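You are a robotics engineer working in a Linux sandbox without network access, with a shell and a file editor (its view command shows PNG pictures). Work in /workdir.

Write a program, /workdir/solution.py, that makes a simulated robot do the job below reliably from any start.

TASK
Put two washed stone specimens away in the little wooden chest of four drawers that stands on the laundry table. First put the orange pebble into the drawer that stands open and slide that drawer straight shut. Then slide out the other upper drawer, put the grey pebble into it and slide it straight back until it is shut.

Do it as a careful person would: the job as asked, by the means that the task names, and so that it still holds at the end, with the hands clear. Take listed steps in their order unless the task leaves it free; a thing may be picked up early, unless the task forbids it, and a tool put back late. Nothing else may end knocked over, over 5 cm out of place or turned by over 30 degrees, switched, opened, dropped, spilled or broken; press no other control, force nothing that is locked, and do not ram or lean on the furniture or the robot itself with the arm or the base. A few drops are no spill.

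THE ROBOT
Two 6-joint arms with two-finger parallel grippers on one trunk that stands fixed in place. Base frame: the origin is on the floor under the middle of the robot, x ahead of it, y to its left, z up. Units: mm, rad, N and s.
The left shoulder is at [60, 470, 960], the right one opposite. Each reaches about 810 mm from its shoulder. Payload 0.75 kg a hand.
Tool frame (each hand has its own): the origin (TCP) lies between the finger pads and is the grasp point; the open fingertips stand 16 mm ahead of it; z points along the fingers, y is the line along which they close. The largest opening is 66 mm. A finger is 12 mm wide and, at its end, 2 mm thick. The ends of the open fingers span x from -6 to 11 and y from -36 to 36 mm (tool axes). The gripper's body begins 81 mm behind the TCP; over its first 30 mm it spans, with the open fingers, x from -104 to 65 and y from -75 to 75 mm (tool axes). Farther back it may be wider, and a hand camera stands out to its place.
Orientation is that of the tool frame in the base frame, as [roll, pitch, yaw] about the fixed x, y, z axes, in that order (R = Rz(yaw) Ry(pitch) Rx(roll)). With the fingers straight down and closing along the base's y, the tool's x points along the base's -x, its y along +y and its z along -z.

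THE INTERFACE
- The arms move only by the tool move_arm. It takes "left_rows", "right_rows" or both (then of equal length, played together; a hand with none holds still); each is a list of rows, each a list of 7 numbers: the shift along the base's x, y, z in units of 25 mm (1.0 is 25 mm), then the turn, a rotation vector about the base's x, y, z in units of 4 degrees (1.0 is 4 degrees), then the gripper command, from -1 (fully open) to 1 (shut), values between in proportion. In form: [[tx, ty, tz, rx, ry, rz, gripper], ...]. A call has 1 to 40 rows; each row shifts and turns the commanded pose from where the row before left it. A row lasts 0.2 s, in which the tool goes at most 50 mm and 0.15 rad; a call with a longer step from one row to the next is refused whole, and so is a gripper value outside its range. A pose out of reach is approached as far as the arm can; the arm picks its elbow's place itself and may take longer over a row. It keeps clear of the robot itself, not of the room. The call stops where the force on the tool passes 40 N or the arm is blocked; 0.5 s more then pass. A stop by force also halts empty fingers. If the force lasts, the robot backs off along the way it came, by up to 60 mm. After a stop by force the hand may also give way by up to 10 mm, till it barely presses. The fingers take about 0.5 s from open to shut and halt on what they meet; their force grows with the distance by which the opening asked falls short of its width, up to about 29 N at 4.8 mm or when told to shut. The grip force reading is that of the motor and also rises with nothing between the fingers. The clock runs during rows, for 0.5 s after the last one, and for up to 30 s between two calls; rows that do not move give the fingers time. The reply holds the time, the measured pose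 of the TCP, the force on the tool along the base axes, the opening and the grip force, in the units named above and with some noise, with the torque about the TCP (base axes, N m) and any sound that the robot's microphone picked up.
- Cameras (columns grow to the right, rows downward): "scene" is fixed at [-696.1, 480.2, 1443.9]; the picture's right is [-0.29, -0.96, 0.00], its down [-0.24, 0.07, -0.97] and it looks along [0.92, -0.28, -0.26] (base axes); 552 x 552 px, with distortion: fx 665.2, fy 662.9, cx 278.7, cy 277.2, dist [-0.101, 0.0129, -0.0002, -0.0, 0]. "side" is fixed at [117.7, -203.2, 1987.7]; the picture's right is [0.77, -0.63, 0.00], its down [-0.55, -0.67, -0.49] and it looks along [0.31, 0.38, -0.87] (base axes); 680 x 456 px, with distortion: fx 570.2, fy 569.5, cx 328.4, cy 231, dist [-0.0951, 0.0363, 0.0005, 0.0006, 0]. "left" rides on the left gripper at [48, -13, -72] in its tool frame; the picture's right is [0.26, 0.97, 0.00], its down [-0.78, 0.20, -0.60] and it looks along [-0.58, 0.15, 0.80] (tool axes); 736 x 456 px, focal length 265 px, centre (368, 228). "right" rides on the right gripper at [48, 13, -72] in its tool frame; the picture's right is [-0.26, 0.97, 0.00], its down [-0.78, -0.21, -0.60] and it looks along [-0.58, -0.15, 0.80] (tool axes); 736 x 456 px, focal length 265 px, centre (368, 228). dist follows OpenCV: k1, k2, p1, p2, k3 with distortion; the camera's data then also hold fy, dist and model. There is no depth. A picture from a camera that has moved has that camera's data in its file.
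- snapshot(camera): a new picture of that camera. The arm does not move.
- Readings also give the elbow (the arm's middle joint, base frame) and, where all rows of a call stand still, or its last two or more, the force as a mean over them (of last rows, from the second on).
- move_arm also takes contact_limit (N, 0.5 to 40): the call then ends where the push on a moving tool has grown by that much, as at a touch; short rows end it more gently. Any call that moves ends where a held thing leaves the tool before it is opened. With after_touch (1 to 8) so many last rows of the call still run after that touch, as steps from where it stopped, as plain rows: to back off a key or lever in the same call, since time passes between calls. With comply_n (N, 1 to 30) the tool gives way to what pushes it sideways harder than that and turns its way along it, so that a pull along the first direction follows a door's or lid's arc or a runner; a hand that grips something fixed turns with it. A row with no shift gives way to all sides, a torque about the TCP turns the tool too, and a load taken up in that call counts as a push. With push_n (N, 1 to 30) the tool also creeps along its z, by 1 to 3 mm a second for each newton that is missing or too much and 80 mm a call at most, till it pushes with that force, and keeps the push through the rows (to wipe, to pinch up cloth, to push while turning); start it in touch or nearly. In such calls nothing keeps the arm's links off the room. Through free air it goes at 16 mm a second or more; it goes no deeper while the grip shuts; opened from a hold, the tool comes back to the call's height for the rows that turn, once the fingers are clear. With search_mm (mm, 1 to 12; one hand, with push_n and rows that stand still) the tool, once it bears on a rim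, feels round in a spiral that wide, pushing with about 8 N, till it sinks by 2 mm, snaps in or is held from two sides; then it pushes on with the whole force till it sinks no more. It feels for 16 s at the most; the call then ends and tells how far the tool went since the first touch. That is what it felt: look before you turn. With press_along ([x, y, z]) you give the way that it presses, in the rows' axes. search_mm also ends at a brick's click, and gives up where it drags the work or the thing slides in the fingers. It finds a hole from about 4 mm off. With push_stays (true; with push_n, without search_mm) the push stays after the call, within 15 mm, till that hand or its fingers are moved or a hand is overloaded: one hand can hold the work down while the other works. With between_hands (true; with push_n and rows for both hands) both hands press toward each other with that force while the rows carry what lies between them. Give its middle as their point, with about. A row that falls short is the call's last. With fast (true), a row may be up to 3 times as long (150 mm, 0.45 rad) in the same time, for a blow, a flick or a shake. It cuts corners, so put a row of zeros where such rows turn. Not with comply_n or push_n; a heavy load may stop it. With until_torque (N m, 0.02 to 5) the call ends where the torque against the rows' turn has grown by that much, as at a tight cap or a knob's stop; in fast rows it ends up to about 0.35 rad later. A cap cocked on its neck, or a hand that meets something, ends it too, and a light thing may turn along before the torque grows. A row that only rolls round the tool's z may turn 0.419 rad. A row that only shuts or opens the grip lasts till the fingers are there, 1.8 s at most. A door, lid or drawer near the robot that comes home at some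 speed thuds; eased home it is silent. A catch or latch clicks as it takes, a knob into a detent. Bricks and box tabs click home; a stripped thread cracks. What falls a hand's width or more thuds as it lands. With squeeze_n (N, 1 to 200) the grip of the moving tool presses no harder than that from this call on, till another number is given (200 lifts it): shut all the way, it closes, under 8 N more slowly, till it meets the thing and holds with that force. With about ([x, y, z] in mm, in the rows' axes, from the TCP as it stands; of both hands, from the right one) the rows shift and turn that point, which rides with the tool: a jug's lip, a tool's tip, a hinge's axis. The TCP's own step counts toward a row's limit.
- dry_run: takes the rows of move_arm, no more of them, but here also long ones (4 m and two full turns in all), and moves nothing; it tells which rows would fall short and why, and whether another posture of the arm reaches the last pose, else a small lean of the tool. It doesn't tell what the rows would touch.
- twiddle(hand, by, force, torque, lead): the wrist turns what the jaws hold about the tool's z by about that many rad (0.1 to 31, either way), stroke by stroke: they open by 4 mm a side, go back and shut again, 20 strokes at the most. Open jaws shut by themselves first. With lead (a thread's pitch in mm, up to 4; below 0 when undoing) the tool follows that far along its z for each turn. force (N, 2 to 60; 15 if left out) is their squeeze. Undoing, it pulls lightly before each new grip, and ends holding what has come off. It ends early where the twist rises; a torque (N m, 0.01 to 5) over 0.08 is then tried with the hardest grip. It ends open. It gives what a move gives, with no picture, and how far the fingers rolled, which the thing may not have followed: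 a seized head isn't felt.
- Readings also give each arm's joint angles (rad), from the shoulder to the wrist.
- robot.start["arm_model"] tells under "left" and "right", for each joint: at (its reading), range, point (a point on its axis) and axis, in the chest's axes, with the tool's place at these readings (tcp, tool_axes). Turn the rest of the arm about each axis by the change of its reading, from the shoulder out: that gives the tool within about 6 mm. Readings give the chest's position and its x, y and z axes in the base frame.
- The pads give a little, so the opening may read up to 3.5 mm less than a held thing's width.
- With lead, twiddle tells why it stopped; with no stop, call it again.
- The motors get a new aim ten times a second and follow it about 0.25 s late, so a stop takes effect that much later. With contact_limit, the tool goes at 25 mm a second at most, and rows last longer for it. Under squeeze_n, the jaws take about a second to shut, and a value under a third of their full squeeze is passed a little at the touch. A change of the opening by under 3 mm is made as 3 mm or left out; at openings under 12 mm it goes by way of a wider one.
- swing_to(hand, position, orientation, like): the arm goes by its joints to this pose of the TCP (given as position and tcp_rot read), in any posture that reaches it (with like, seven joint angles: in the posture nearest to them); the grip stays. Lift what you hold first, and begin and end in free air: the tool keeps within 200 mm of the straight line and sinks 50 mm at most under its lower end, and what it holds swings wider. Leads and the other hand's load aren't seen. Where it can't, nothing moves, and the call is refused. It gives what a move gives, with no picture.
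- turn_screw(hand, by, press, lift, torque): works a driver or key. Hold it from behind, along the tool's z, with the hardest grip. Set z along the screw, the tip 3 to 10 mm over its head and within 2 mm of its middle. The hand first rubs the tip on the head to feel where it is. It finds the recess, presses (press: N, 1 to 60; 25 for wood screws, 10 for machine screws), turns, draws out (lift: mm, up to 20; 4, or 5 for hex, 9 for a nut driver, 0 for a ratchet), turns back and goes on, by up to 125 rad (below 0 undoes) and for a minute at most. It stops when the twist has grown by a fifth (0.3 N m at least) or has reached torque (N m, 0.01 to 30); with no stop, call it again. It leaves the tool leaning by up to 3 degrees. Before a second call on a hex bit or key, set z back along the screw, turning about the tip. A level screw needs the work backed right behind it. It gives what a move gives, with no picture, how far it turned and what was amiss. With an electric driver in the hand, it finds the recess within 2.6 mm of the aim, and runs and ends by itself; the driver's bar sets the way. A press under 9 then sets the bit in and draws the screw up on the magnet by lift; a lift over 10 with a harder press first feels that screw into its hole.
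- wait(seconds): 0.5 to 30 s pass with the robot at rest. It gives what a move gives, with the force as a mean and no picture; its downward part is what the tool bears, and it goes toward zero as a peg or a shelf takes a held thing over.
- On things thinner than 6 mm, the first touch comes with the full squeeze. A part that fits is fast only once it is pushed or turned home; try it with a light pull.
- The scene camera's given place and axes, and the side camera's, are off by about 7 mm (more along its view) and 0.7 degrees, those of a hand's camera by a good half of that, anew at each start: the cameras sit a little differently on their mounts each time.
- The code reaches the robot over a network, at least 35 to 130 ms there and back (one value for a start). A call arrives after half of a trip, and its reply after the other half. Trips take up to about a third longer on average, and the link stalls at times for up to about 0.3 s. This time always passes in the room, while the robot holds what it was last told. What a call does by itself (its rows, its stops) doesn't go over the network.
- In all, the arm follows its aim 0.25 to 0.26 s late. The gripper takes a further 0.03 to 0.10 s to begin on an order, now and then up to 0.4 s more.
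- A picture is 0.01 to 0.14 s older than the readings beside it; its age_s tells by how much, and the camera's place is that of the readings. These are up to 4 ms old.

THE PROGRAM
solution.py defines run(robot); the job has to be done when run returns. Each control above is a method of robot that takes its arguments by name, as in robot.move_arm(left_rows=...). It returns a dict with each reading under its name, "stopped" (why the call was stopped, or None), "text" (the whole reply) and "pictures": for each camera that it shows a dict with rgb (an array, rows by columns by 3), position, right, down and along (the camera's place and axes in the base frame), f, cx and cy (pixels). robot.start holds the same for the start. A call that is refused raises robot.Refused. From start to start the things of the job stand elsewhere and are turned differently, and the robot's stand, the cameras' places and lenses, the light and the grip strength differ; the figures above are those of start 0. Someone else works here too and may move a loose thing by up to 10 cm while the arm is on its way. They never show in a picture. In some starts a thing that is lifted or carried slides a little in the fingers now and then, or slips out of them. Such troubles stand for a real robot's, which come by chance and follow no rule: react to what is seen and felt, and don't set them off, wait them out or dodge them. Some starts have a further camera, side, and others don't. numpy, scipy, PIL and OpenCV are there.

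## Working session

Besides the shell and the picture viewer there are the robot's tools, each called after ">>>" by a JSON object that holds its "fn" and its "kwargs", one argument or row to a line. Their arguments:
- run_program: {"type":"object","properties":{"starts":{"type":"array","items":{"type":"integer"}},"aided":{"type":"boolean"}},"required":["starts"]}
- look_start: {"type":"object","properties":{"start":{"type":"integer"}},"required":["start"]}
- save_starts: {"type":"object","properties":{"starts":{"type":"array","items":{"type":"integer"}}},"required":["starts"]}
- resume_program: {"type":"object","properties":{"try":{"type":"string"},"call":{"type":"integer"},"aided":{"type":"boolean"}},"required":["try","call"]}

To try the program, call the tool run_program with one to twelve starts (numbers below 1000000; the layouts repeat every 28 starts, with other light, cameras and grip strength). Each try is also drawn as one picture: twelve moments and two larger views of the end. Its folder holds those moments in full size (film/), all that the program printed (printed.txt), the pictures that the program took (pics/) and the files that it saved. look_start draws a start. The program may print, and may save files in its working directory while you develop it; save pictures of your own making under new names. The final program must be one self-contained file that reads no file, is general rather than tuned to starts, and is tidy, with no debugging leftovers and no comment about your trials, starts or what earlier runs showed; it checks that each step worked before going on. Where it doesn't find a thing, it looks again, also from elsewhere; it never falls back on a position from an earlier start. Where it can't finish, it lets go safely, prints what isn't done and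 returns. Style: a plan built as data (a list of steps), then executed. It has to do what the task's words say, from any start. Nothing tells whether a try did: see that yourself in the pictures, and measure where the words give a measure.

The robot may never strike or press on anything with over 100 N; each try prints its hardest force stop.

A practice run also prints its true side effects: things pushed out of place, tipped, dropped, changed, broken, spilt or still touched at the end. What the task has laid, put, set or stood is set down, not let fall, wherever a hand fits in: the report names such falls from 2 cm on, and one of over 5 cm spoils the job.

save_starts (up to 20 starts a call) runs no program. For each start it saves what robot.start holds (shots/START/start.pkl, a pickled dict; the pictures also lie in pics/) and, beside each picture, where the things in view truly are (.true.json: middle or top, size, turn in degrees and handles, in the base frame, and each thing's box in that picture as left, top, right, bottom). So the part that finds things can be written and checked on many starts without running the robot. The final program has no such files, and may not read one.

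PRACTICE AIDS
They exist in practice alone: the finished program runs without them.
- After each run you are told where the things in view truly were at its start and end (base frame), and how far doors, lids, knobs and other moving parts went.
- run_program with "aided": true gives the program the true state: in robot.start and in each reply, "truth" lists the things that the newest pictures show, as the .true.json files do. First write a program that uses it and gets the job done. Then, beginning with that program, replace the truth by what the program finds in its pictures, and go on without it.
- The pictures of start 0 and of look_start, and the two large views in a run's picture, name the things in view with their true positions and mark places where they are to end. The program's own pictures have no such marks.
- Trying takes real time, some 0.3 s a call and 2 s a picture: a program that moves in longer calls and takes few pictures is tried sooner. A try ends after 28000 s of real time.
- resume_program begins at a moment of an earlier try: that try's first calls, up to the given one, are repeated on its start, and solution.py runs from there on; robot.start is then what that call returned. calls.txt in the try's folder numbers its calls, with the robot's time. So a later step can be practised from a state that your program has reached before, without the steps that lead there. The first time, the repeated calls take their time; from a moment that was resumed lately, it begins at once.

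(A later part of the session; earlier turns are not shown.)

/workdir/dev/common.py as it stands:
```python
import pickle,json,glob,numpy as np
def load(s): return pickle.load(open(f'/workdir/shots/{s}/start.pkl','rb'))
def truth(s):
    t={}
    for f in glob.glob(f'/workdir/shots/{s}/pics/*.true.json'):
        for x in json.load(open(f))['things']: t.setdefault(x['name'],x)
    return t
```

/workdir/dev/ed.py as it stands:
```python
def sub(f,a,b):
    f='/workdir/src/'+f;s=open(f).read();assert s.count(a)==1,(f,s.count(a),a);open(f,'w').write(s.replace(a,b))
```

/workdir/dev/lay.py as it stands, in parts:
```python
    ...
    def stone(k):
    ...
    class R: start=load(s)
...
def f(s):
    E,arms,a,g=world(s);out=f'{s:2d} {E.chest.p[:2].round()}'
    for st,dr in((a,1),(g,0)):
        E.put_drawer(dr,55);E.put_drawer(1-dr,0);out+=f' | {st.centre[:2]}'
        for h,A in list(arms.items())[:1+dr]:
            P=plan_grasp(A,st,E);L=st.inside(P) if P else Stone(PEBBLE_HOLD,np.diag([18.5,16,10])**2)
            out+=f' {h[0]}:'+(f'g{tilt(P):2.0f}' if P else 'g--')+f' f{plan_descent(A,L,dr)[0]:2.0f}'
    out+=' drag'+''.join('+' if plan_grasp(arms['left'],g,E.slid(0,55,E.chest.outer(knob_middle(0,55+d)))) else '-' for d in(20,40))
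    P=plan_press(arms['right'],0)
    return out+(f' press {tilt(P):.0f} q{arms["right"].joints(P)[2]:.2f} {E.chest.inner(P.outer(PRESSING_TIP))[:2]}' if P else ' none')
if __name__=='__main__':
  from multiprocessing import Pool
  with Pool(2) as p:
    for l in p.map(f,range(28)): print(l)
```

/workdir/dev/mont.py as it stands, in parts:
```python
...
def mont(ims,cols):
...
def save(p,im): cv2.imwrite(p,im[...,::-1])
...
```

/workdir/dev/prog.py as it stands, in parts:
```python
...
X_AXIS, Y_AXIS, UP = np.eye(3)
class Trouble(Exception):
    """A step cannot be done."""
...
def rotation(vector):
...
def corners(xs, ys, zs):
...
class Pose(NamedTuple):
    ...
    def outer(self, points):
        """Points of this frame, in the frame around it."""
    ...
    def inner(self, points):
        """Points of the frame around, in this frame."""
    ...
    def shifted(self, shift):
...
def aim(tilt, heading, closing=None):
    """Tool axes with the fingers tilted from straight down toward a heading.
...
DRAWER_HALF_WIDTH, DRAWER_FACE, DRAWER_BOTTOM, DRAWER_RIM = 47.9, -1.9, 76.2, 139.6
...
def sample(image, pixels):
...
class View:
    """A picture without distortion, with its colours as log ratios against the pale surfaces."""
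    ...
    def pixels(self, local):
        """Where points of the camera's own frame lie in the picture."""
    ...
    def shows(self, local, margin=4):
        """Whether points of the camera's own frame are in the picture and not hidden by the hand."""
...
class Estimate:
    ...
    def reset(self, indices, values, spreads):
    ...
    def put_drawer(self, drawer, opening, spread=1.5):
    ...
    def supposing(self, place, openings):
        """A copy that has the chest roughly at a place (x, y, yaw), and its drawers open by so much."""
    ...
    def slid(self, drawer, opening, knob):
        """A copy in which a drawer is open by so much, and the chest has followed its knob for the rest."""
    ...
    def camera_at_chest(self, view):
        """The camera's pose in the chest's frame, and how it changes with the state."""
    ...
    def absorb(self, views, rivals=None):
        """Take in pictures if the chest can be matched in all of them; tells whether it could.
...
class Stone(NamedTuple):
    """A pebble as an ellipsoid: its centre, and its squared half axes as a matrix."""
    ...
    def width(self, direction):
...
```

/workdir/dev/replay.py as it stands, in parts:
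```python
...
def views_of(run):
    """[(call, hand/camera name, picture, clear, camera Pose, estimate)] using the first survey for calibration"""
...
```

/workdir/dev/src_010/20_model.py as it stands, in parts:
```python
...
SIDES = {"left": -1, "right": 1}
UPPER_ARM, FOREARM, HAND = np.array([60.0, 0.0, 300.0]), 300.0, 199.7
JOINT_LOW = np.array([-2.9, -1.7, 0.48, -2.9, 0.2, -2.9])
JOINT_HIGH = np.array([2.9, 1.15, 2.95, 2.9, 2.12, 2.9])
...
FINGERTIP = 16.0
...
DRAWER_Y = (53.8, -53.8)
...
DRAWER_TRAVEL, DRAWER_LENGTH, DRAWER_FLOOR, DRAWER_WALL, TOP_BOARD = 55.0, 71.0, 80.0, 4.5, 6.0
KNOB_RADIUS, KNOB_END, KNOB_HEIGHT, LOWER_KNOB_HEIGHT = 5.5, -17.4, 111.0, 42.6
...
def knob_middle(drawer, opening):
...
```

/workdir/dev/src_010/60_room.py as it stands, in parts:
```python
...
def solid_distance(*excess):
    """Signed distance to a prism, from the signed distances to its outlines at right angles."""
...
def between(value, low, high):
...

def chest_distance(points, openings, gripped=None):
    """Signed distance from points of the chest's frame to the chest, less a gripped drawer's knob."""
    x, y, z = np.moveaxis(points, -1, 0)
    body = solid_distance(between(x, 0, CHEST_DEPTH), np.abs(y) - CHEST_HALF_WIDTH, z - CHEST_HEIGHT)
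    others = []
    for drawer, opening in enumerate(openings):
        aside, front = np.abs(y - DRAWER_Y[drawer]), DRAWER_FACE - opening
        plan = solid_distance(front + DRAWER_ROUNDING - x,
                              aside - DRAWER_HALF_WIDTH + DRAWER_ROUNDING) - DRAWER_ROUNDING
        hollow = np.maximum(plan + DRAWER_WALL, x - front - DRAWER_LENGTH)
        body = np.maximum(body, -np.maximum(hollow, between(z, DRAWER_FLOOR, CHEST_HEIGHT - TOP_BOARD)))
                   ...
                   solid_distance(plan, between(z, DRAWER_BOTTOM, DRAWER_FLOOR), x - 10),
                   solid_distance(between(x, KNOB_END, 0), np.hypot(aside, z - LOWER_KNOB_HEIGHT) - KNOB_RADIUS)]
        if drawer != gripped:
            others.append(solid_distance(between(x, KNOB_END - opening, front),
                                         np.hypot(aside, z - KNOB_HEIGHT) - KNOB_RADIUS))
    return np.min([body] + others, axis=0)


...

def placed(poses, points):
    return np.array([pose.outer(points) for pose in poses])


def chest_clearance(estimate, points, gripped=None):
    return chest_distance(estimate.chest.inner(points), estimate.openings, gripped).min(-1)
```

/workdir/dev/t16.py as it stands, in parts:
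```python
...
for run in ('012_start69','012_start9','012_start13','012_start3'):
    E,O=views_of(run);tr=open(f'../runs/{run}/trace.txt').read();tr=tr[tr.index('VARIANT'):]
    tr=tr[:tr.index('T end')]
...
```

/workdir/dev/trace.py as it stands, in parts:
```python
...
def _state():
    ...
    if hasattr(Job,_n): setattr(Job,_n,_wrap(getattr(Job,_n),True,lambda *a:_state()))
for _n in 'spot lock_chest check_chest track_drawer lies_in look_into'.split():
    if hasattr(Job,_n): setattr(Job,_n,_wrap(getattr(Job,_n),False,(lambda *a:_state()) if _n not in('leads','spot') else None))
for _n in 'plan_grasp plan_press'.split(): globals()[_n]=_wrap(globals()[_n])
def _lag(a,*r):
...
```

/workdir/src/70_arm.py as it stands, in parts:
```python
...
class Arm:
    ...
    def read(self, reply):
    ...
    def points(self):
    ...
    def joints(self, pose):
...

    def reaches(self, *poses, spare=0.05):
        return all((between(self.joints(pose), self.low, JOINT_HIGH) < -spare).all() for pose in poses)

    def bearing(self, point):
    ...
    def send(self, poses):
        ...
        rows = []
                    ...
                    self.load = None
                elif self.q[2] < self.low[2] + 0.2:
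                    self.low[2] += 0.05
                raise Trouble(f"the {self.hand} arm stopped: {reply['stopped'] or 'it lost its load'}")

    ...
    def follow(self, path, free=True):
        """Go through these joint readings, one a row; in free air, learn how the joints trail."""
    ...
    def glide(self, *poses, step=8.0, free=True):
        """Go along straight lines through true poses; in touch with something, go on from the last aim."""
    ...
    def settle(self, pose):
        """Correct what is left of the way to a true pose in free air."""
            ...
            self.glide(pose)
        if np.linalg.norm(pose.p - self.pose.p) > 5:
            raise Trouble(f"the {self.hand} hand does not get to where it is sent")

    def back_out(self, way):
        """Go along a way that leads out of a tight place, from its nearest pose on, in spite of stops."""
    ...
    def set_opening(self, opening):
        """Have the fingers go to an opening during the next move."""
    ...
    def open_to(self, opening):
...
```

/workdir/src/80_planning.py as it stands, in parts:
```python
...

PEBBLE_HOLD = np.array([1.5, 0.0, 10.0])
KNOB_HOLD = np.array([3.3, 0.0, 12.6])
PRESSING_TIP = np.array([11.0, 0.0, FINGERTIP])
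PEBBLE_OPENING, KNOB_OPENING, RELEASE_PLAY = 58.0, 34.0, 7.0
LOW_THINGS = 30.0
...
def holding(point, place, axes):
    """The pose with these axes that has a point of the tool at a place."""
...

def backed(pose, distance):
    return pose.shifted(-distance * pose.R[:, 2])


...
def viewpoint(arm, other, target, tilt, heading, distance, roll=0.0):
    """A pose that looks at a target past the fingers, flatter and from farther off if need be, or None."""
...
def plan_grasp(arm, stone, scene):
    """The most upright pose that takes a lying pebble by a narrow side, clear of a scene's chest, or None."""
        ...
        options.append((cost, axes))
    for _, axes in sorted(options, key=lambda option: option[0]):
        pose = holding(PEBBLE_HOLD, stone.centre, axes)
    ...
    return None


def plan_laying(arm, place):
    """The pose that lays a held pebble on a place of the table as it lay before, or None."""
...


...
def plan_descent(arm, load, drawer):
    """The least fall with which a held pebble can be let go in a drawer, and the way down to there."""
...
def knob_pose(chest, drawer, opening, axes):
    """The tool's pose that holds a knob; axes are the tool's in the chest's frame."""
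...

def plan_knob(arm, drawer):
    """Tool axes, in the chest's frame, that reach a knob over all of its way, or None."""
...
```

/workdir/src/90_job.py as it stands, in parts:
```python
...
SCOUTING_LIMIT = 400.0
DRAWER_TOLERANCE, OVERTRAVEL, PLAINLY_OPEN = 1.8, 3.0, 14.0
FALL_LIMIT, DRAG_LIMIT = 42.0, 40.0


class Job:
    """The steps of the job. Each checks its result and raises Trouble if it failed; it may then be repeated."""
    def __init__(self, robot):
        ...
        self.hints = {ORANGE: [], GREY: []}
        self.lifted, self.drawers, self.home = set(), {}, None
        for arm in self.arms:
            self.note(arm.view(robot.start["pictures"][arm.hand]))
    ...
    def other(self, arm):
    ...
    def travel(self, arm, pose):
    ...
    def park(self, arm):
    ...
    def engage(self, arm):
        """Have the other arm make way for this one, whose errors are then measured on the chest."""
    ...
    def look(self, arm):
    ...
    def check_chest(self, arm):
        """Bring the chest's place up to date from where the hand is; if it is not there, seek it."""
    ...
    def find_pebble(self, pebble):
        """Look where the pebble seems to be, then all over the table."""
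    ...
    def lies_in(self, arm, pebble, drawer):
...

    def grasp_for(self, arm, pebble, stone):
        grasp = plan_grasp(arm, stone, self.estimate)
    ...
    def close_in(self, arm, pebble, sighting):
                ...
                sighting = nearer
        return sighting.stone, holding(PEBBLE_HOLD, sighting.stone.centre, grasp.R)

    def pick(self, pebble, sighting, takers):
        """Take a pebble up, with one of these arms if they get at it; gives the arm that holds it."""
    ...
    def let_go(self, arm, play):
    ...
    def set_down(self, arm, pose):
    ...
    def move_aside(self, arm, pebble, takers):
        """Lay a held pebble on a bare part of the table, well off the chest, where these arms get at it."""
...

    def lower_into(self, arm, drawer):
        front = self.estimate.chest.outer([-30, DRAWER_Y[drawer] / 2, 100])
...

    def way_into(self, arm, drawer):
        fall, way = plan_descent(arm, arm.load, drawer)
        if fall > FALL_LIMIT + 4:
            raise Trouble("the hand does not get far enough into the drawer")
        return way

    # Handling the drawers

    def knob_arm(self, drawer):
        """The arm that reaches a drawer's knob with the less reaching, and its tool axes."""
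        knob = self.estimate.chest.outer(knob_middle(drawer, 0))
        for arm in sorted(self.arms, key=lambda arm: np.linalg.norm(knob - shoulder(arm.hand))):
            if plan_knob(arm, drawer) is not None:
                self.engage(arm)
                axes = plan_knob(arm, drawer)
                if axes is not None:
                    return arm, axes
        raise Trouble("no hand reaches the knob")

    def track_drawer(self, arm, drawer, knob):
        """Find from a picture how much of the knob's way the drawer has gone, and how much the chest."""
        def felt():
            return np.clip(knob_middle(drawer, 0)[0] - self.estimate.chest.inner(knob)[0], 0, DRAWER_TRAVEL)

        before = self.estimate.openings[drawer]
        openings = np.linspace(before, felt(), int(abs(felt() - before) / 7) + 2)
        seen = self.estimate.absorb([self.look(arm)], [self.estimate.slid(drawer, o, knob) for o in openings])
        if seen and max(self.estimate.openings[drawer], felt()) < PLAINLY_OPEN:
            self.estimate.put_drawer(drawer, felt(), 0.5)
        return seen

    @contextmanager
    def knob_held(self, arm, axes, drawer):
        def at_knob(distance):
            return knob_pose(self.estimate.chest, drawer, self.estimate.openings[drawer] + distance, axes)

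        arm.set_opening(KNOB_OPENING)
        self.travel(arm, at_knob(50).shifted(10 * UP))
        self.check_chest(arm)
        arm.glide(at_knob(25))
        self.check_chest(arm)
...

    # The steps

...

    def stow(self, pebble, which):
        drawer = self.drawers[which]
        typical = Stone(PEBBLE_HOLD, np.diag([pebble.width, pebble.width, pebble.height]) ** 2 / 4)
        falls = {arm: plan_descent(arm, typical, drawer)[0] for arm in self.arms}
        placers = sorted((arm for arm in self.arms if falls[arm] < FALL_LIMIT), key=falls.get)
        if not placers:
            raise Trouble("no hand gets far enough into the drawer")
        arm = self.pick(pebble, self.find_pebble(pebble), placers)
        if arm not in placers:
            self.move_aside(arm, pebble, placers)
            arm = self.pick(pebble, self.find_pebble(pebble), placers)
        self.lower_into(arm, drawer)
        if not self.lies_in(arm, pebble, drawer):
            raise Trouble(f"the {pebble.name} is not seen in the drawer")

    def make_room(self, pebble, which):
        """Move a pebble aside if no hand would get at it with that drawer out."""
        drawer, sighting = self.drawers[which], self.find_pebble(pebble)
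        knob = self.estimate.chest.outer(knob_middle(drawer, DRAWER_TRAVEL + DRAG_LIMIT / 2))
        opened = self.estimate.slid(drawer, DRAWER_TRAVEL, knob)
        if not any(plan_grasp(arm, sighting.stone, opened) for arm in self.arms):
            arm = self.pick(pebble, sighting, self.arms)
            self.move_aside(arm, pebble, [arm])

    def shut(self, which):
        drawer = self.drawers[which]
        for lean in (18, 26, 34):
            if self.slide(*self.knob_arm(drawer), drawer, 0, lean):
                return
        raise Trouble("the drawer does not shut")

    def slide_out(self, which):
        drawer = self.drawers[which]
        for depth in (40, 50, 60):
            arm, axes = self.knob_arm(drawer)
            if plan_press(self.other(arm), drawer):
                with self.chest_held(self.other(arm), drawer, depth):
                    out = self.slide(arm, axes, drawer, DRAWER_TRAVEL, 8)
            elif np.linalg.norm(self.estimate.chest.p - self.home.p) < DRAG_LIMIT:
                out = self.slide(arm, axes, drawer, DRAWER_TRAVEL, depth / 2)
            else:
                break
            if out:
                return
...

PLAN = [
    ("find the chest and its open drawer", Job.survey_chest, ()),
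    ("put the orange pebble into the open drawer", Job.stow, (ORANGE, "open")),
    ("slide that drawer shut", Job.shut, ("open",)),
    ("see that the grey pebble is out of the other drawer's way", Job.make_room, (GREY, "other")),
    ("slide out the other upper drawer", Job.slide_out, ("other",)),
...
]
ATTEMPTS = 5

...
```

View /workdir/dev/out.png

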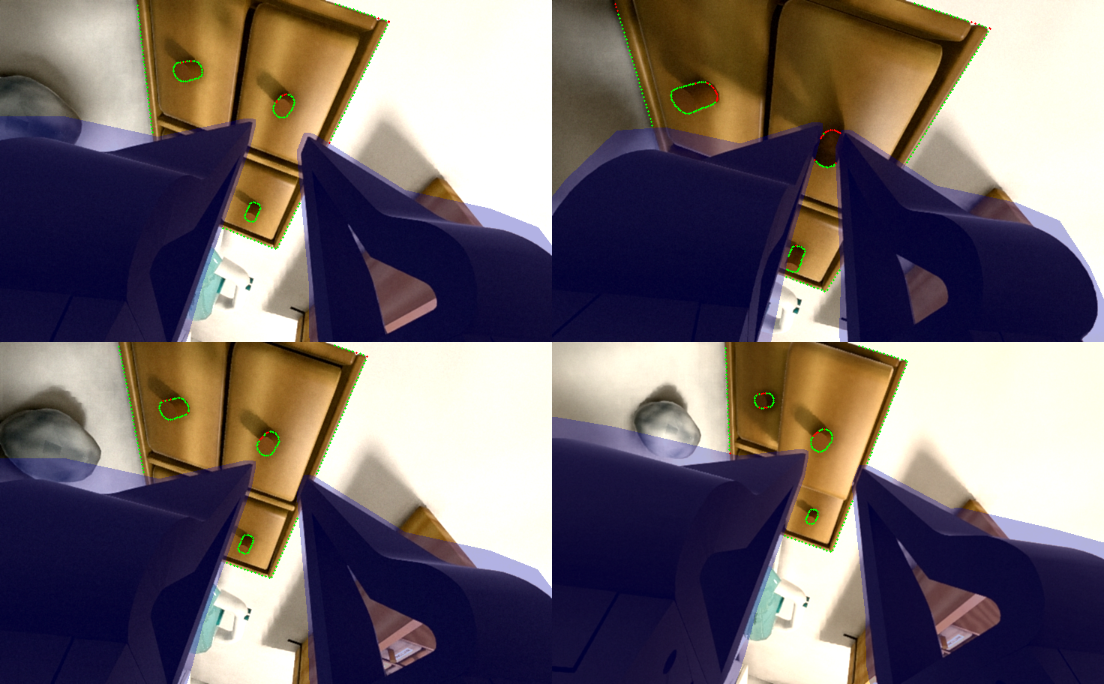

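```bash
cd /workdir && cp -r src dev/src_012
python3 - <<'E'
import sys;sys.path.insert(0,'dev')
from ed import sub
def cut(f,a,b,new=''):
    f='/workdir/src/'+f;s=open(f).read();i=s.index(a);j=s.index(b,i) if b else len(s);open(f,'w').write(s[:i]+new+s[j:])
sub('20_model.py','JOINT_LOW = np.array([-2.9, -1.7, 0.48,','JOINT_LOW = np.array([-2.9, -1.7, 0.65,')
f='70_arm.py'
sub(f,'''    def reaches(self, *poses, spare=0.05):
        return all((between(self.joints(pose), self.low, JOINT_HIGH) < -spare).all() for pose in poses)
''','''    def reaches(self, *poses, stretch=0.0):
        """Whether the arm gets to these poses, with the elbow by so much straighter than it likes."""
        low = self.low - stretch * np.eye(6)[2]
        return all((between(self.joints(pose), low, JOINT_HIGH) < -0.05).all() for pose in poses)
''')
sub(f,'''                elif self.q[2] < self.low[2] + 0.2:
                    self.low[2] += 0.05
''','''                elif self.q[2] < self.low[2] + 0.2:
                    self.low[2] += 0.08  # near full stretch, the joints' friction reads as a great force
''')
sub(f,'self.pose.p) > 5:','self.pose.p) > 8:')
f='80_planning.py'
sub(f,'PEBBLE_HOLD = np.array([1.5, 0.0, 10.0])\n','')
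sub(f,'PRESSING_TIP = np.array([11.0, 0.0, FINGERTIP])\n','')
sub(f,'58.0, 34.0, 7.0','58.0, 28.0, 7.0')
sub(f,'''def backed(pose''','''def pebble_hold(height):
    """The point of the tool where the middle of a pebble of this height is held."""
    return np.array([1.5, 0.0, FINGERTIP - min(height / 2 - 1.5, 10)])


def backed(pose''')
cut(f,'    for _, axes in sorted(options','def plan_laying','''    options.sort(key=lambda option: option[0])
    for stretch, (_, axes) in product((0, 0.16), options):
        pose = holding(pebble_hold(stone.width(UP)), stone.centre, axes)
        if arm.reaches(pose, backed(pose, 80), pose.shifted(15 * UP), stretch=stretch):
            way = placed([backed(pose, distance) for distance in (0, 25, 50, 80)], points)
            fingertips = points[:, 2] > 0
            heights = way[..., 2] - scene.table
            if (chest_clearance(scene, way).min() > 8 and heights[:, fingertips].min() > -1.5
                    and heights[:, ~fingertips].min() > 4):
                return pose
    return None


''')
cut(f,'def plan_knob',None,'''def plan_knob(arm, drawer, dip):
    """Tool axes, in the chest's frame, that reach a knob over all of its way, or None.

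    The fingers close on it from above and below. Where they dip, they pry the knob's end up,
    which keeps the light chest from tipping over toward a pull.
    """
    for swerve in np.radians([0, 10, 20, 30, 40]):
        axes = aim(np.pi / 2 - dip, swerve * SIDES[arm.hand]) @ rotation(-UP * SIDES[arm.hand] * np.pi / 2)
        ends = [knob_pose(arm.estimate.chest, drawer, opening, axes) for opening in (-12, DRAWER_TRAVEL + 50)]
        if arm.reaches(*ends, stretch=-0.1):
            return axes
    return None


''')
f='90_job.py'
sub(f,'''DRAWER_TOLERANCE, OVERTRAVEL, PLAINLY_OPEN = 1.8, 3.0, 14.0
FALL_LIMIT, DRAG_LIMIT = 42.0, 40.0
''','''DRAWER_TOLERANCE, OVERTRAVEL, DRAG_LIMIT = 2.0, 3.0, 35.0
PUSHING_DIP, PULLING_DIP = np.radians([6, 14])
LIGHT_LEAN, LEAN_STEP, HEAVY_LEAN = 16.0, 9.0, 45.0
EASY_FALL, FALL_LIMIT = 45.0, 54.0
''')
sub(f,'''        return sighting.stone, holding(PEBBLE_HOLD, sighting.stone.centre, grasp.R)''','''        return sighting.stone, holding(pebble_hold(pebble.height), sighting.stone.centre, grasp.R)''')
cut(f,'    def lower_into','    # The steps','''    def way_into(self, arm, drawer):
        self.check_chest(arm)
        fall, way = plan_descent(arm, arm.load, drawer)
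        if fall > FALL_LIMIT:
            self.set_down(arm, arm.taken_at)
            raise Trouble("the hand does not get far enough into the drawer")
        return way

    def lower_into(self, arm, drawer):
        front = self.estimate.chest.outer([-30, DRAWER_Y[drawer] / 2, 100])
        lookout = viewpoint(arm, self.other(arm), front, 0.6, 0.6 * arm.bearing(front), 230)
        if lookout:
            self.travel(arm, lookout)
        self.travel(arm, self.way_into(arm, drawer)[0])
        way = self.way_into(arm, drawer)
        arm.settle(way[0])
        try:
            arm.follow([arm.joints(pose) for pose in way[1::2] + way[-1:]], free=False)
            if arm.pose.p[2] - way[-1].p[2] < 12:
                self.let_go(arm, RELEASE_PLAY)
        finally:
            arm.back_out(way[::-2] + way[:1])
        if arm.load:
            self.set_down(arm, arm.taken_at)
            raise Trouble("the hand was held up on its way into the drawer")

    # Handling the drawers

    def knob_grip(self, drawer, dip):
        """An arm that reaches a drawer's knob, and its tool axes."""
        for arm in self.arms:
            axes = plan_knob(arm, drawer, dip)
            if axes is not None:
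                return arm, axes
        raise Trouble("no hand reaches the knob")

    def track_drawer(self, arm, drawer, knob):
        """Find from a picture how much of the knob's way the drawer has gone, and how much the chest."""
        bounds = self.estimate.openings[drawer], knob_middle(drawer, 0)[0] - self.estimate.chest.inner(knob)[0]
        openings = np.unique(np.clip(np.arange(min(bounds) - 4, max(bounds) + 6, 4), 0, DRAWER_TRAVEL))
        if not self.estimate.absorb([self.look(arm)], [self.estimate.slid(drawer, o, knob) for o in openings]):
            raise Trouble("the chest was lost from sight")

    @contextmanager
    def knob_held(self, arm, axes, drawer):
        def at_knob(distance):
            return knob_pose(self.estimate.chest, drawer, self.estimate.openings[drawer] + distance, axes)

        self.engage(arm)
        arm.set_opening(KNOB_OPENING)
        self.travel(arm, at_knob(50).shifted(10 * UP))
        self.check_chest(arm)
        arm.glide(at_knob(25))
        self.track_drawer(arm, drawer, at_knob(0).outer(KNOB_HOLD))
        try:
            arm.glide(at_knob(0), step=5)
            arm.settle(at_knob(0))
            arm.open_to(0)
            yield
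        finally:
            relaxed, outward = arm.pose.shifted((at_knob(0).p - arm.pose.p) * UP), -self.estimate.chest.R[:, 0]
            arm.glide(relaxed, free=False)
            arm.open_to(KNOB_OPENING)
            arm.back_out([relaxed, relaxed.shifted(25 * outward), relaxed.shifted(45 * outward + 8 * UP)])
            self.track_drawer(arm, drawer, relaxed.outer(KNOB_HOLD))

    def slide(self, drawer, goal, dip):
        """Move a drawer by its knob to an opening, bearing down the harder the more the chest gives way."""
        def beside_knob():
            return self.estimate.chest.outer(DRAWER_Y[drawer] * Y_AXIS)

        arm, axes = self.knob_grip(drawer, dip)
        with self.knob_held(arm, axes, drawer):
            chest, aimed, longest = self.estimate.chest, self.estimate.openings[drawer], 10
            for _ in range(12):
                if not KNOB_RADIUS < arm.opening < 3 * KNOB_RADIUS:
                    raise Trouble("the fingers do not hold the knob")
                left, stood = goal - self.estimate.openings[drawer], beside_knob()
                dragged = self.home.inner(self.estimate.chest.p)[0] * -np.sign(left)
                if abs(left) < DRAWER_TOLERANCE or dragged > DRAG_LIMIT:
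                    break
                left += np.sign(left) * OVERTRAVEL
                stride = left / np.ceil(abs(left) / longest)
                arm.glide(*(knob_pose(chest, drawer, aimed + part, axes).shifted(-self.lean * UP)
                            for part in (np.sign(stride), stride)), step=3, free=False)
                aimed += stride
                self.track_drawer(arm, drawer, arm.pose.outer(KNOB_HOLD))
                longest = 18
                if np.linalg.norm(beside_knob() - stood) > max(2.5, abs(stride) / 4):
                    self.lean, longest = min(self.lean + LEAN_STEP, HEAVY_LEAN), 9
        return abs(goal - self.estimate.openings[drawer]) < DRAWER_TOLERANCE

''')
sub(f,'''        self.lifted, self.drawers, self.home = set(), {}, None
''','''        self.lifted, self.drawers, self.home, self.lean = set(), {}, None, LIGHT_LEAN
''')
cut(f,'    def stow(self','    def make_room','''    def stow(self, pebble, which):
        drawer = self.drawers[which]
        typical = Stone(pebble_hold(pebble.height), np.diag([pebble.width, pebble.width, pebble.height]) ** 2 / 4)
        falls = {arm: plan_descent(arm, typical, drawer)[0] for arm in self.arms}
        placers = [arm for arm in self.arms if falls[arm] <= max(EASY_FALL, min(falls.values()))]
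        arm = self.holder() or self.pick(pebble, self.find_pebble(pebble), placers)
        if arm not in placers:
            self.move_aside(arm, pebble, placers)
            arm = self.pick(pebble, self.find_pebble(pebble), placers)
        self.lower_into(arm, drawer)
        if not self.lies_in(arm, pebble, drawer):
            raise Trouble(f"the {pebble.name} is not seen in the drawer")

''')
sub(f,'''    def grasp_for(self''','''    def holder(self):
        return next((arm for arm in self.arms if arm.load), None)

    def grasp_for(self''')
cut(f,'    def make_room','PLAN = [','''    def make_room(self, pebble, which):
        """Move a pebble aside if no hand would get at it with that drawer out."""
        drawer = self.drawers[which]
        if not self.holder():
            sighting = self.find_pebble(pebble)
            knob = self.estimate.chest.outer(knob_middle(drawer, DRAWER_TRAVEL + DRAG_LIMIT))
            opened = self.estimate.slid(drawer, DRAWER_TRAVEL, knob)
            if any(plan_grasp(arm, sighting.stone, opened) for arm in self.arms):
                return
            self.pick(pebble, sighting, self.arms)
        self.move_aside(self.holder(), pebble, [self.holder()])

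    def shut(self, which):
        if not self.slide(self.drawers[which], 0, PUSHING_DIP):
            raise Trouble("the drawer does not shut")

    def slide_out(self, which):
        if not self.slide(self.drawers[which], DRAWER_TRAVEL, PULLING_DIP):
            raise Trouble("the drawer does not slide out")

    def rest(self):
        for arm in self.arms:
            if arm.load:
                self.set_down(arm, arm.taken_at)
            self.park(arm)


''')
cut(f,'ATTEMPTS = 5',None,'''ATTEMPTS = 7


def carry_out(job, name, step, arguments):
    """Repeat a step till it works, a few times at most; tells whether it did."""
    for _ in range(ATTEMPTS):
        try:
            step(job, *arguments)
            return True
        except (Trouble, job.robot.Refused) as trouble:
            print(f"{name}: {trouble}")
            for arm in job.arms:
                arm.command = None
    return False


def run(robot):
    job = Job(robot)
    for index, entry in enumerate(PLAN):
        if not carry_out(job, *entry):
            undone = PLAN[index:-1] if carry_out(job, *PLAN[-1]) else PLAN[index:]
            if undone:
                print("Not done: " + "; ".join(name for name, _, _ in undone))
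                return
    print("Done: both pebbles are in their drawers, and the drawers are shut.")
''')
sub('70_arm.py','''f"the {self.hand} arm stopped: {reply['stopped'] or 'it lost its load'}")''','''f"the {self.hand} hand lost its load" if dropped else reply["stopped"])''')
sub('60_room.py','def chest_distance(points, openings, gripped=None):\n    """Signed distance from points of the chest\'s frame to the chest, less a gripped drawer\'s knob."""','def chest_distance(points, openings):\n    """Signed distance from points of the chest\'s frame to the chest."""')
sub('60_room.py','''np.hypot(aside, z - LOWER_KNOB_HEIGHT) - KNOB_RADIUS)]
        if drawer != gripped:
            others.append(solid_distance(between(x, KNOB_END - opening, front),
                                         np.hypot(aside, z - KNOB_HEIGHT) - KNOB_RADIUS))
''','''np.hypot(aside, z - LOWER_KNOB_HEIGHT) - KNOB_RADIUS),
                   solid_distance(between(x, KNOB_END - opening, front), np.hypot(aside, z - KNOB_HEIGHT) - KNOB_RADIUS)]
''')
sub('60_room.py','points, gripped=None):\n    return chest_distance(estimate.chest.inner(points), estimate.openings, gripped)','points):\n    return chest_distance(estimate.chest.inner(points), estimate.openings)')
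s=open('dev/trace.py').read().replace("'plan_grasp plan_press'","'plan_grasp'").replace("'spot lock_chest","'spot lock_chest").replace("lambda *a:_state()) if _n not in","lambda *a:_state()+f' lean {a[0].lean:.0f}') if _n not in");open('dev/trace.py','w').write(s)
s=open('dev/lay.py').read().replace('Stone(PEBBLE_HOLD,','Stone(pebble_hold(20),')
s=s[:s.index("    P=plan_press")]+"    return out+' knob '+' '.join(str(None if (k:=plan_knob(arms['left'],d,.15)) is None else round(np.degrees(np.arctan2(k[1,2],k[0,2])))) for d in(0,1))\n"+s[s.index("if __name__"):].replace('range(28)','(1,4,5,7,9,11,12,13,15,18,19,20,21,24)');open('dev/lay.py','w').write(s)
E
cd dev && python3 build.py && python3 lay.py
```

```text
 1 [570.  70.] | [369.  18.] l:g 5 f37 r:g15 f42 | [358. 186.] l:g 0 f22 drag++ knob 0 0
 4 [570. 170.] | [304. -62.] l:g10 f23 r:g 0 finf | [336. 302.] l:g 0 f15 drag++ knob 0 0
 5 [570.  70.] | [ 271. -139.] l:g25 f41 r:g 0 f40 | [325. 302.] l:g 0 f22 drag++ knob 0 0
 7 [570. 120.] | [510. -97.] l:g50 f33 r:g10 f48 | [401. 330.] l:g 0 f19 drag++ knob 0 0
 9 [620. 120.] | [395.  56.] l:g 0 f36 r:g20 finf | [436. 220.] l:g 0 f24 drag++ knob 0 0
11 [570.  70.] | [326.  27.] l:g 0 f36 r:g10 f45 | [531. 367.] l:g 0 f22 drag++ knob 0 0
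12 [570. 120.] | [448.  46.] l:g35 f32 r:g30 f51 | [421. 336.] l:g 0 f19 drag++ knob 0 0
13 [620. 220.] | [ 361. -184.] l:g50 f24 r:g 0 finf | [541. 250.] l:g45 f18 drag+- knob 0 0
15 [570.  70.] | [ 475. -195.] l:g-- f36 r:g 0 f40 | [336. -23.] l:g10 f23 drag++ knob 0 0
18 [570. 170.] | [457. -50.] l:g30 f24 r:g10 finf | [484. 213.] l:g40 f14 drag+- knob 0 0
19 [620. 120.] | [ 463. -144.] l:g50 f41 r:g 0 finf | [431. 149.] l:g 0 f24 drag++ knob 0 0
20 [570.  70.] | [ 327. -164.] l:g50 f41 r:g 0 f40 | [488. 226.] l:g 5 f22 drag++ knob 0 0
21 [620.  20.] | [365.   9.] l:g 5 f47 r:g10 f41 | [450. 123.] l:g 0 f35 drag++ knob 0 -20
24 [570. 170.] | [506. 114.] l:g50 f22 r:g-- finf | [316. 309.] l:g 0 f15 drag++ knob 0 0
```

```bash
cd /workdir/dev && cat > t17.py <<'E'
# collect rectified drawer views: (run, call, label, View, camera, drawer)
from replay import *
import re,glob,os
def cases(run):
    tr=open(f'../runs/{run}/trace.txt').read();E,O=views_of(run);out=[];empty=False;last=None
    for l in tr.splitlines():
        if 'EMPTY' in l: empty=True
        m=re.search(r'\[ *(\d+).*(?:lies_in|look_into) +(\w+) (?:\w+ pebble )?(\d).*chest \[ *([\d.]+) +([-\d.]+).*yaw ([-\d.]+) o \[ *([-\d.]+) +([-\d.]+)',l)
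        if m:
            c,dr=int(m[1]),int(m[3])
            if m[2]=='right':
                V=[o[3] for o in O if o[0] and o[1]=='right'][:3];E.put_drawer(1,55);E.put_drawer(0,0);E.absorb(V)
            for o in [o for o in O if c-3<=o[0]<=c and o[1]==m[2]][-2:]:
                T=E.supposing((float(m[4]),float(m[5]),np.radians(float(m[6]))),(0,0));T.reset([0,1,3],[float(m[4]),float(m[5]),np.radians(float(m[6]))],[3,3,.02]);T.put_drawer(dr,55);ok=T.absorb([o[3]])
                out.append((run,o[0],'-' if empty else 'og'[1-dr],o[2],o[3].clear>0,T.camera_at_chest(o[3])[0],dr,ok))
            empty=False
    return out
if __name__=='__main__':
  for run in sys.argv[1:]:
    run=os.path.basename(run)
    if not os.path.exists(f'../runs/{run}/cases.pkl'): pickle.dump(cases(run),open(f'../runs/{run}/cases.pkl','wb'))
E
python3 t17.py ../runs/010_* ../runs/011_* && cat > t18.py <<'E'
from dv import *
import glob
ims=[]
for f in sorted(glob.glob('../runs/01[01]*/cases.pkl')):
  for run,c,lab,p,clear,cam,dr,ok in pickle.load(open(f,'rb')):
    v=View(p);g=corners(np.arange(-60,6,1.),DRAWER_Y[dr]+np.arange(-50,50,1.),[DRAWER_RIM]);u=v.pixels(cam.inner(g)).reshape(66,100,2).astype('f4')
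    col=cv2.remap(p['rgb'],u[...,0],u[...,1],1).astype(float);col=(255*(col/255)**.6).astype('u1');cv2.putText(col,lab+run[-2:]+('' if ok else '!'),(0,9),0,.35,(255,0,0))
    ims.append(cv2.resize(col,None,fx=1.5,fy=1.5))
save('out.png',mont(ims,8))
E
python3 t18.py
```

```text
(no output)
```

View /workdir/dev/out.png

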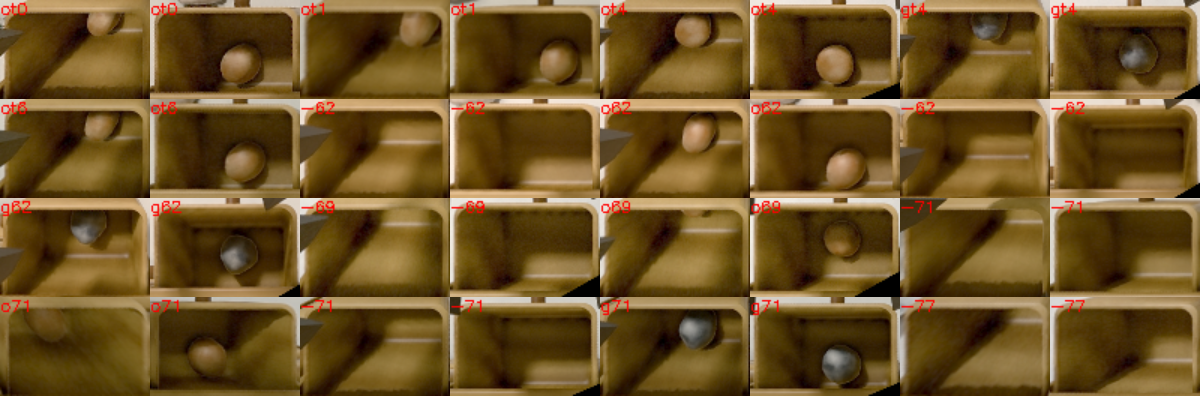

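```bash
cd /workdir/dev
cat > t19.py <<'E'
from dv import *
import glob
def blob(v,cam,dr,img):
    xs,ys=np.arange(-50,-2.),np.arange(-41,42.)
    local=cam.inner(corners(xs,ys+DRAWER_Y[dr],[DRAWER_RIM])).reshape(len(xs),len(ys),3)
    shown=v.shows(local).astype('f4');val=sample(img,v.pixels(local))
    def mean(size):
        w=cv2.blur(shown,(size,size),borderType=cv2.BORDER_CONSTANT)
        return np.where(w>.6,cv2.blur(val*shown,(size,size),borderType=cv2.BORDER_CONSTANT)/(w+1e-6),np.nan)
    core,ring=mean(12),np.pad(mean(5),20,constant_values=np.nan)
    around=np.array([np.roll(ring,(round(18*np.cos(a)),round(18*np.sin(a))),(0,1))[20:-20,20:-20] for a in np.arange(12)*np.pi/6])
    ok=(np.isfinite(around).sum(0)>=5)&np.isfinite(core)
    return np.max((core-np.fmax.reduce(around,0))[ok],initial=-1)
R={}
for f in sorted(glob.glob('../runs/*/cases.pkl')):
  for i,(run,c,lab,p,clear,cam,dr,ok) in enumerate(pickle.load(open(f,'rb'))):
    v=View(p);v.clear=clear.astype('f4')
    R.setdefault((lab,i%2),[]).append([blob(v,cam,dr,im) for im in (v.redness,-v.yellowness,v.redness-.3*v.yellowness,-v.yellowness-v.redness,v.light)])
np.set_printoptions(precision=2)
for k in sorted(R):
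    print(k)
    for n,r in zip(('red','-yel','red-.3yel','blue','light'),np.array(R[k]).T): print('  ',n,r)
E
python3 t19.py
```

```text
('-', 0)
   red [0.21 0.18 0.44 0.29 0.17 0.22]
   -yel [0.53 0.19 0.7  0.51 0.74 0.73]
   red-.3yel [0.38 0.39 0.75 0.58 0.43 0.48]
   blue [0.63 0.2  0.81 0.44 0.33 0.36]
   light [0.59 0.24 0.61 0.46 0.26 0.49]
('-', 1)
   red [0.15 0.06 0.27 0.2  0.18 0.2 ]
   -yel [0.17 0.25 0.81 0.85 0.59 0.61]
   red-.3yel [0.33 0.13 0.52 0.42 0.38 0.45]
   blue [0.19 0.21 0.46 0.99 0.39 0.74]
   light [0.29 0.25 0.28 0.93 0.38 0.75]
('g', 0)
   red [0.23 0.21 0.14]
   -yel [0.8  0.85 0.48]
   red-.3yel [0.41 0.38 0.3 ]
   blue [1.   1.18 1.17]
   light [0.3  0.24 0.68]
('g', 1)
   red [0.06 0.05 0.11]
   -yel [0.65 0.74 0.87]
   red-.3yel [0.11 0.07 0.26]
   blue [1.12 1.2  1.45]
   light [1.01 1.45 1.56]
('o', 0)
   red [0.28 0.12 0.28 0.19 0.25 0.39 0.06]
   -yel [0.78 0.83 0.42 0.46 0.54 0.67 0.22]
   red-.3yel [0.55 0.32 0.46 0.4  0.5  0.74 0.15]
   blue [0.63 0.74 0.32 0.33 0.74 0.54 0.21]
   light [0.77 1.11 0.82 0.72 0.85 0.38 0.44]
('o', 1)
   red [0.17 0.22 0.28 0.11 0.13 0.22 0.16]
   -yel [0.43 0.78 0.46 0.38 0.75 0.76 0.58]
   red-.3yel [0.24 0.44 0.43 0.19 0.27 0.41 0.31]
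   blue [0.64 0.57 0.6  0.65 0.99 0.59 0.45]
   light [1.66 1.67 1.67 1.72 1.59 0.24 0.96]
```

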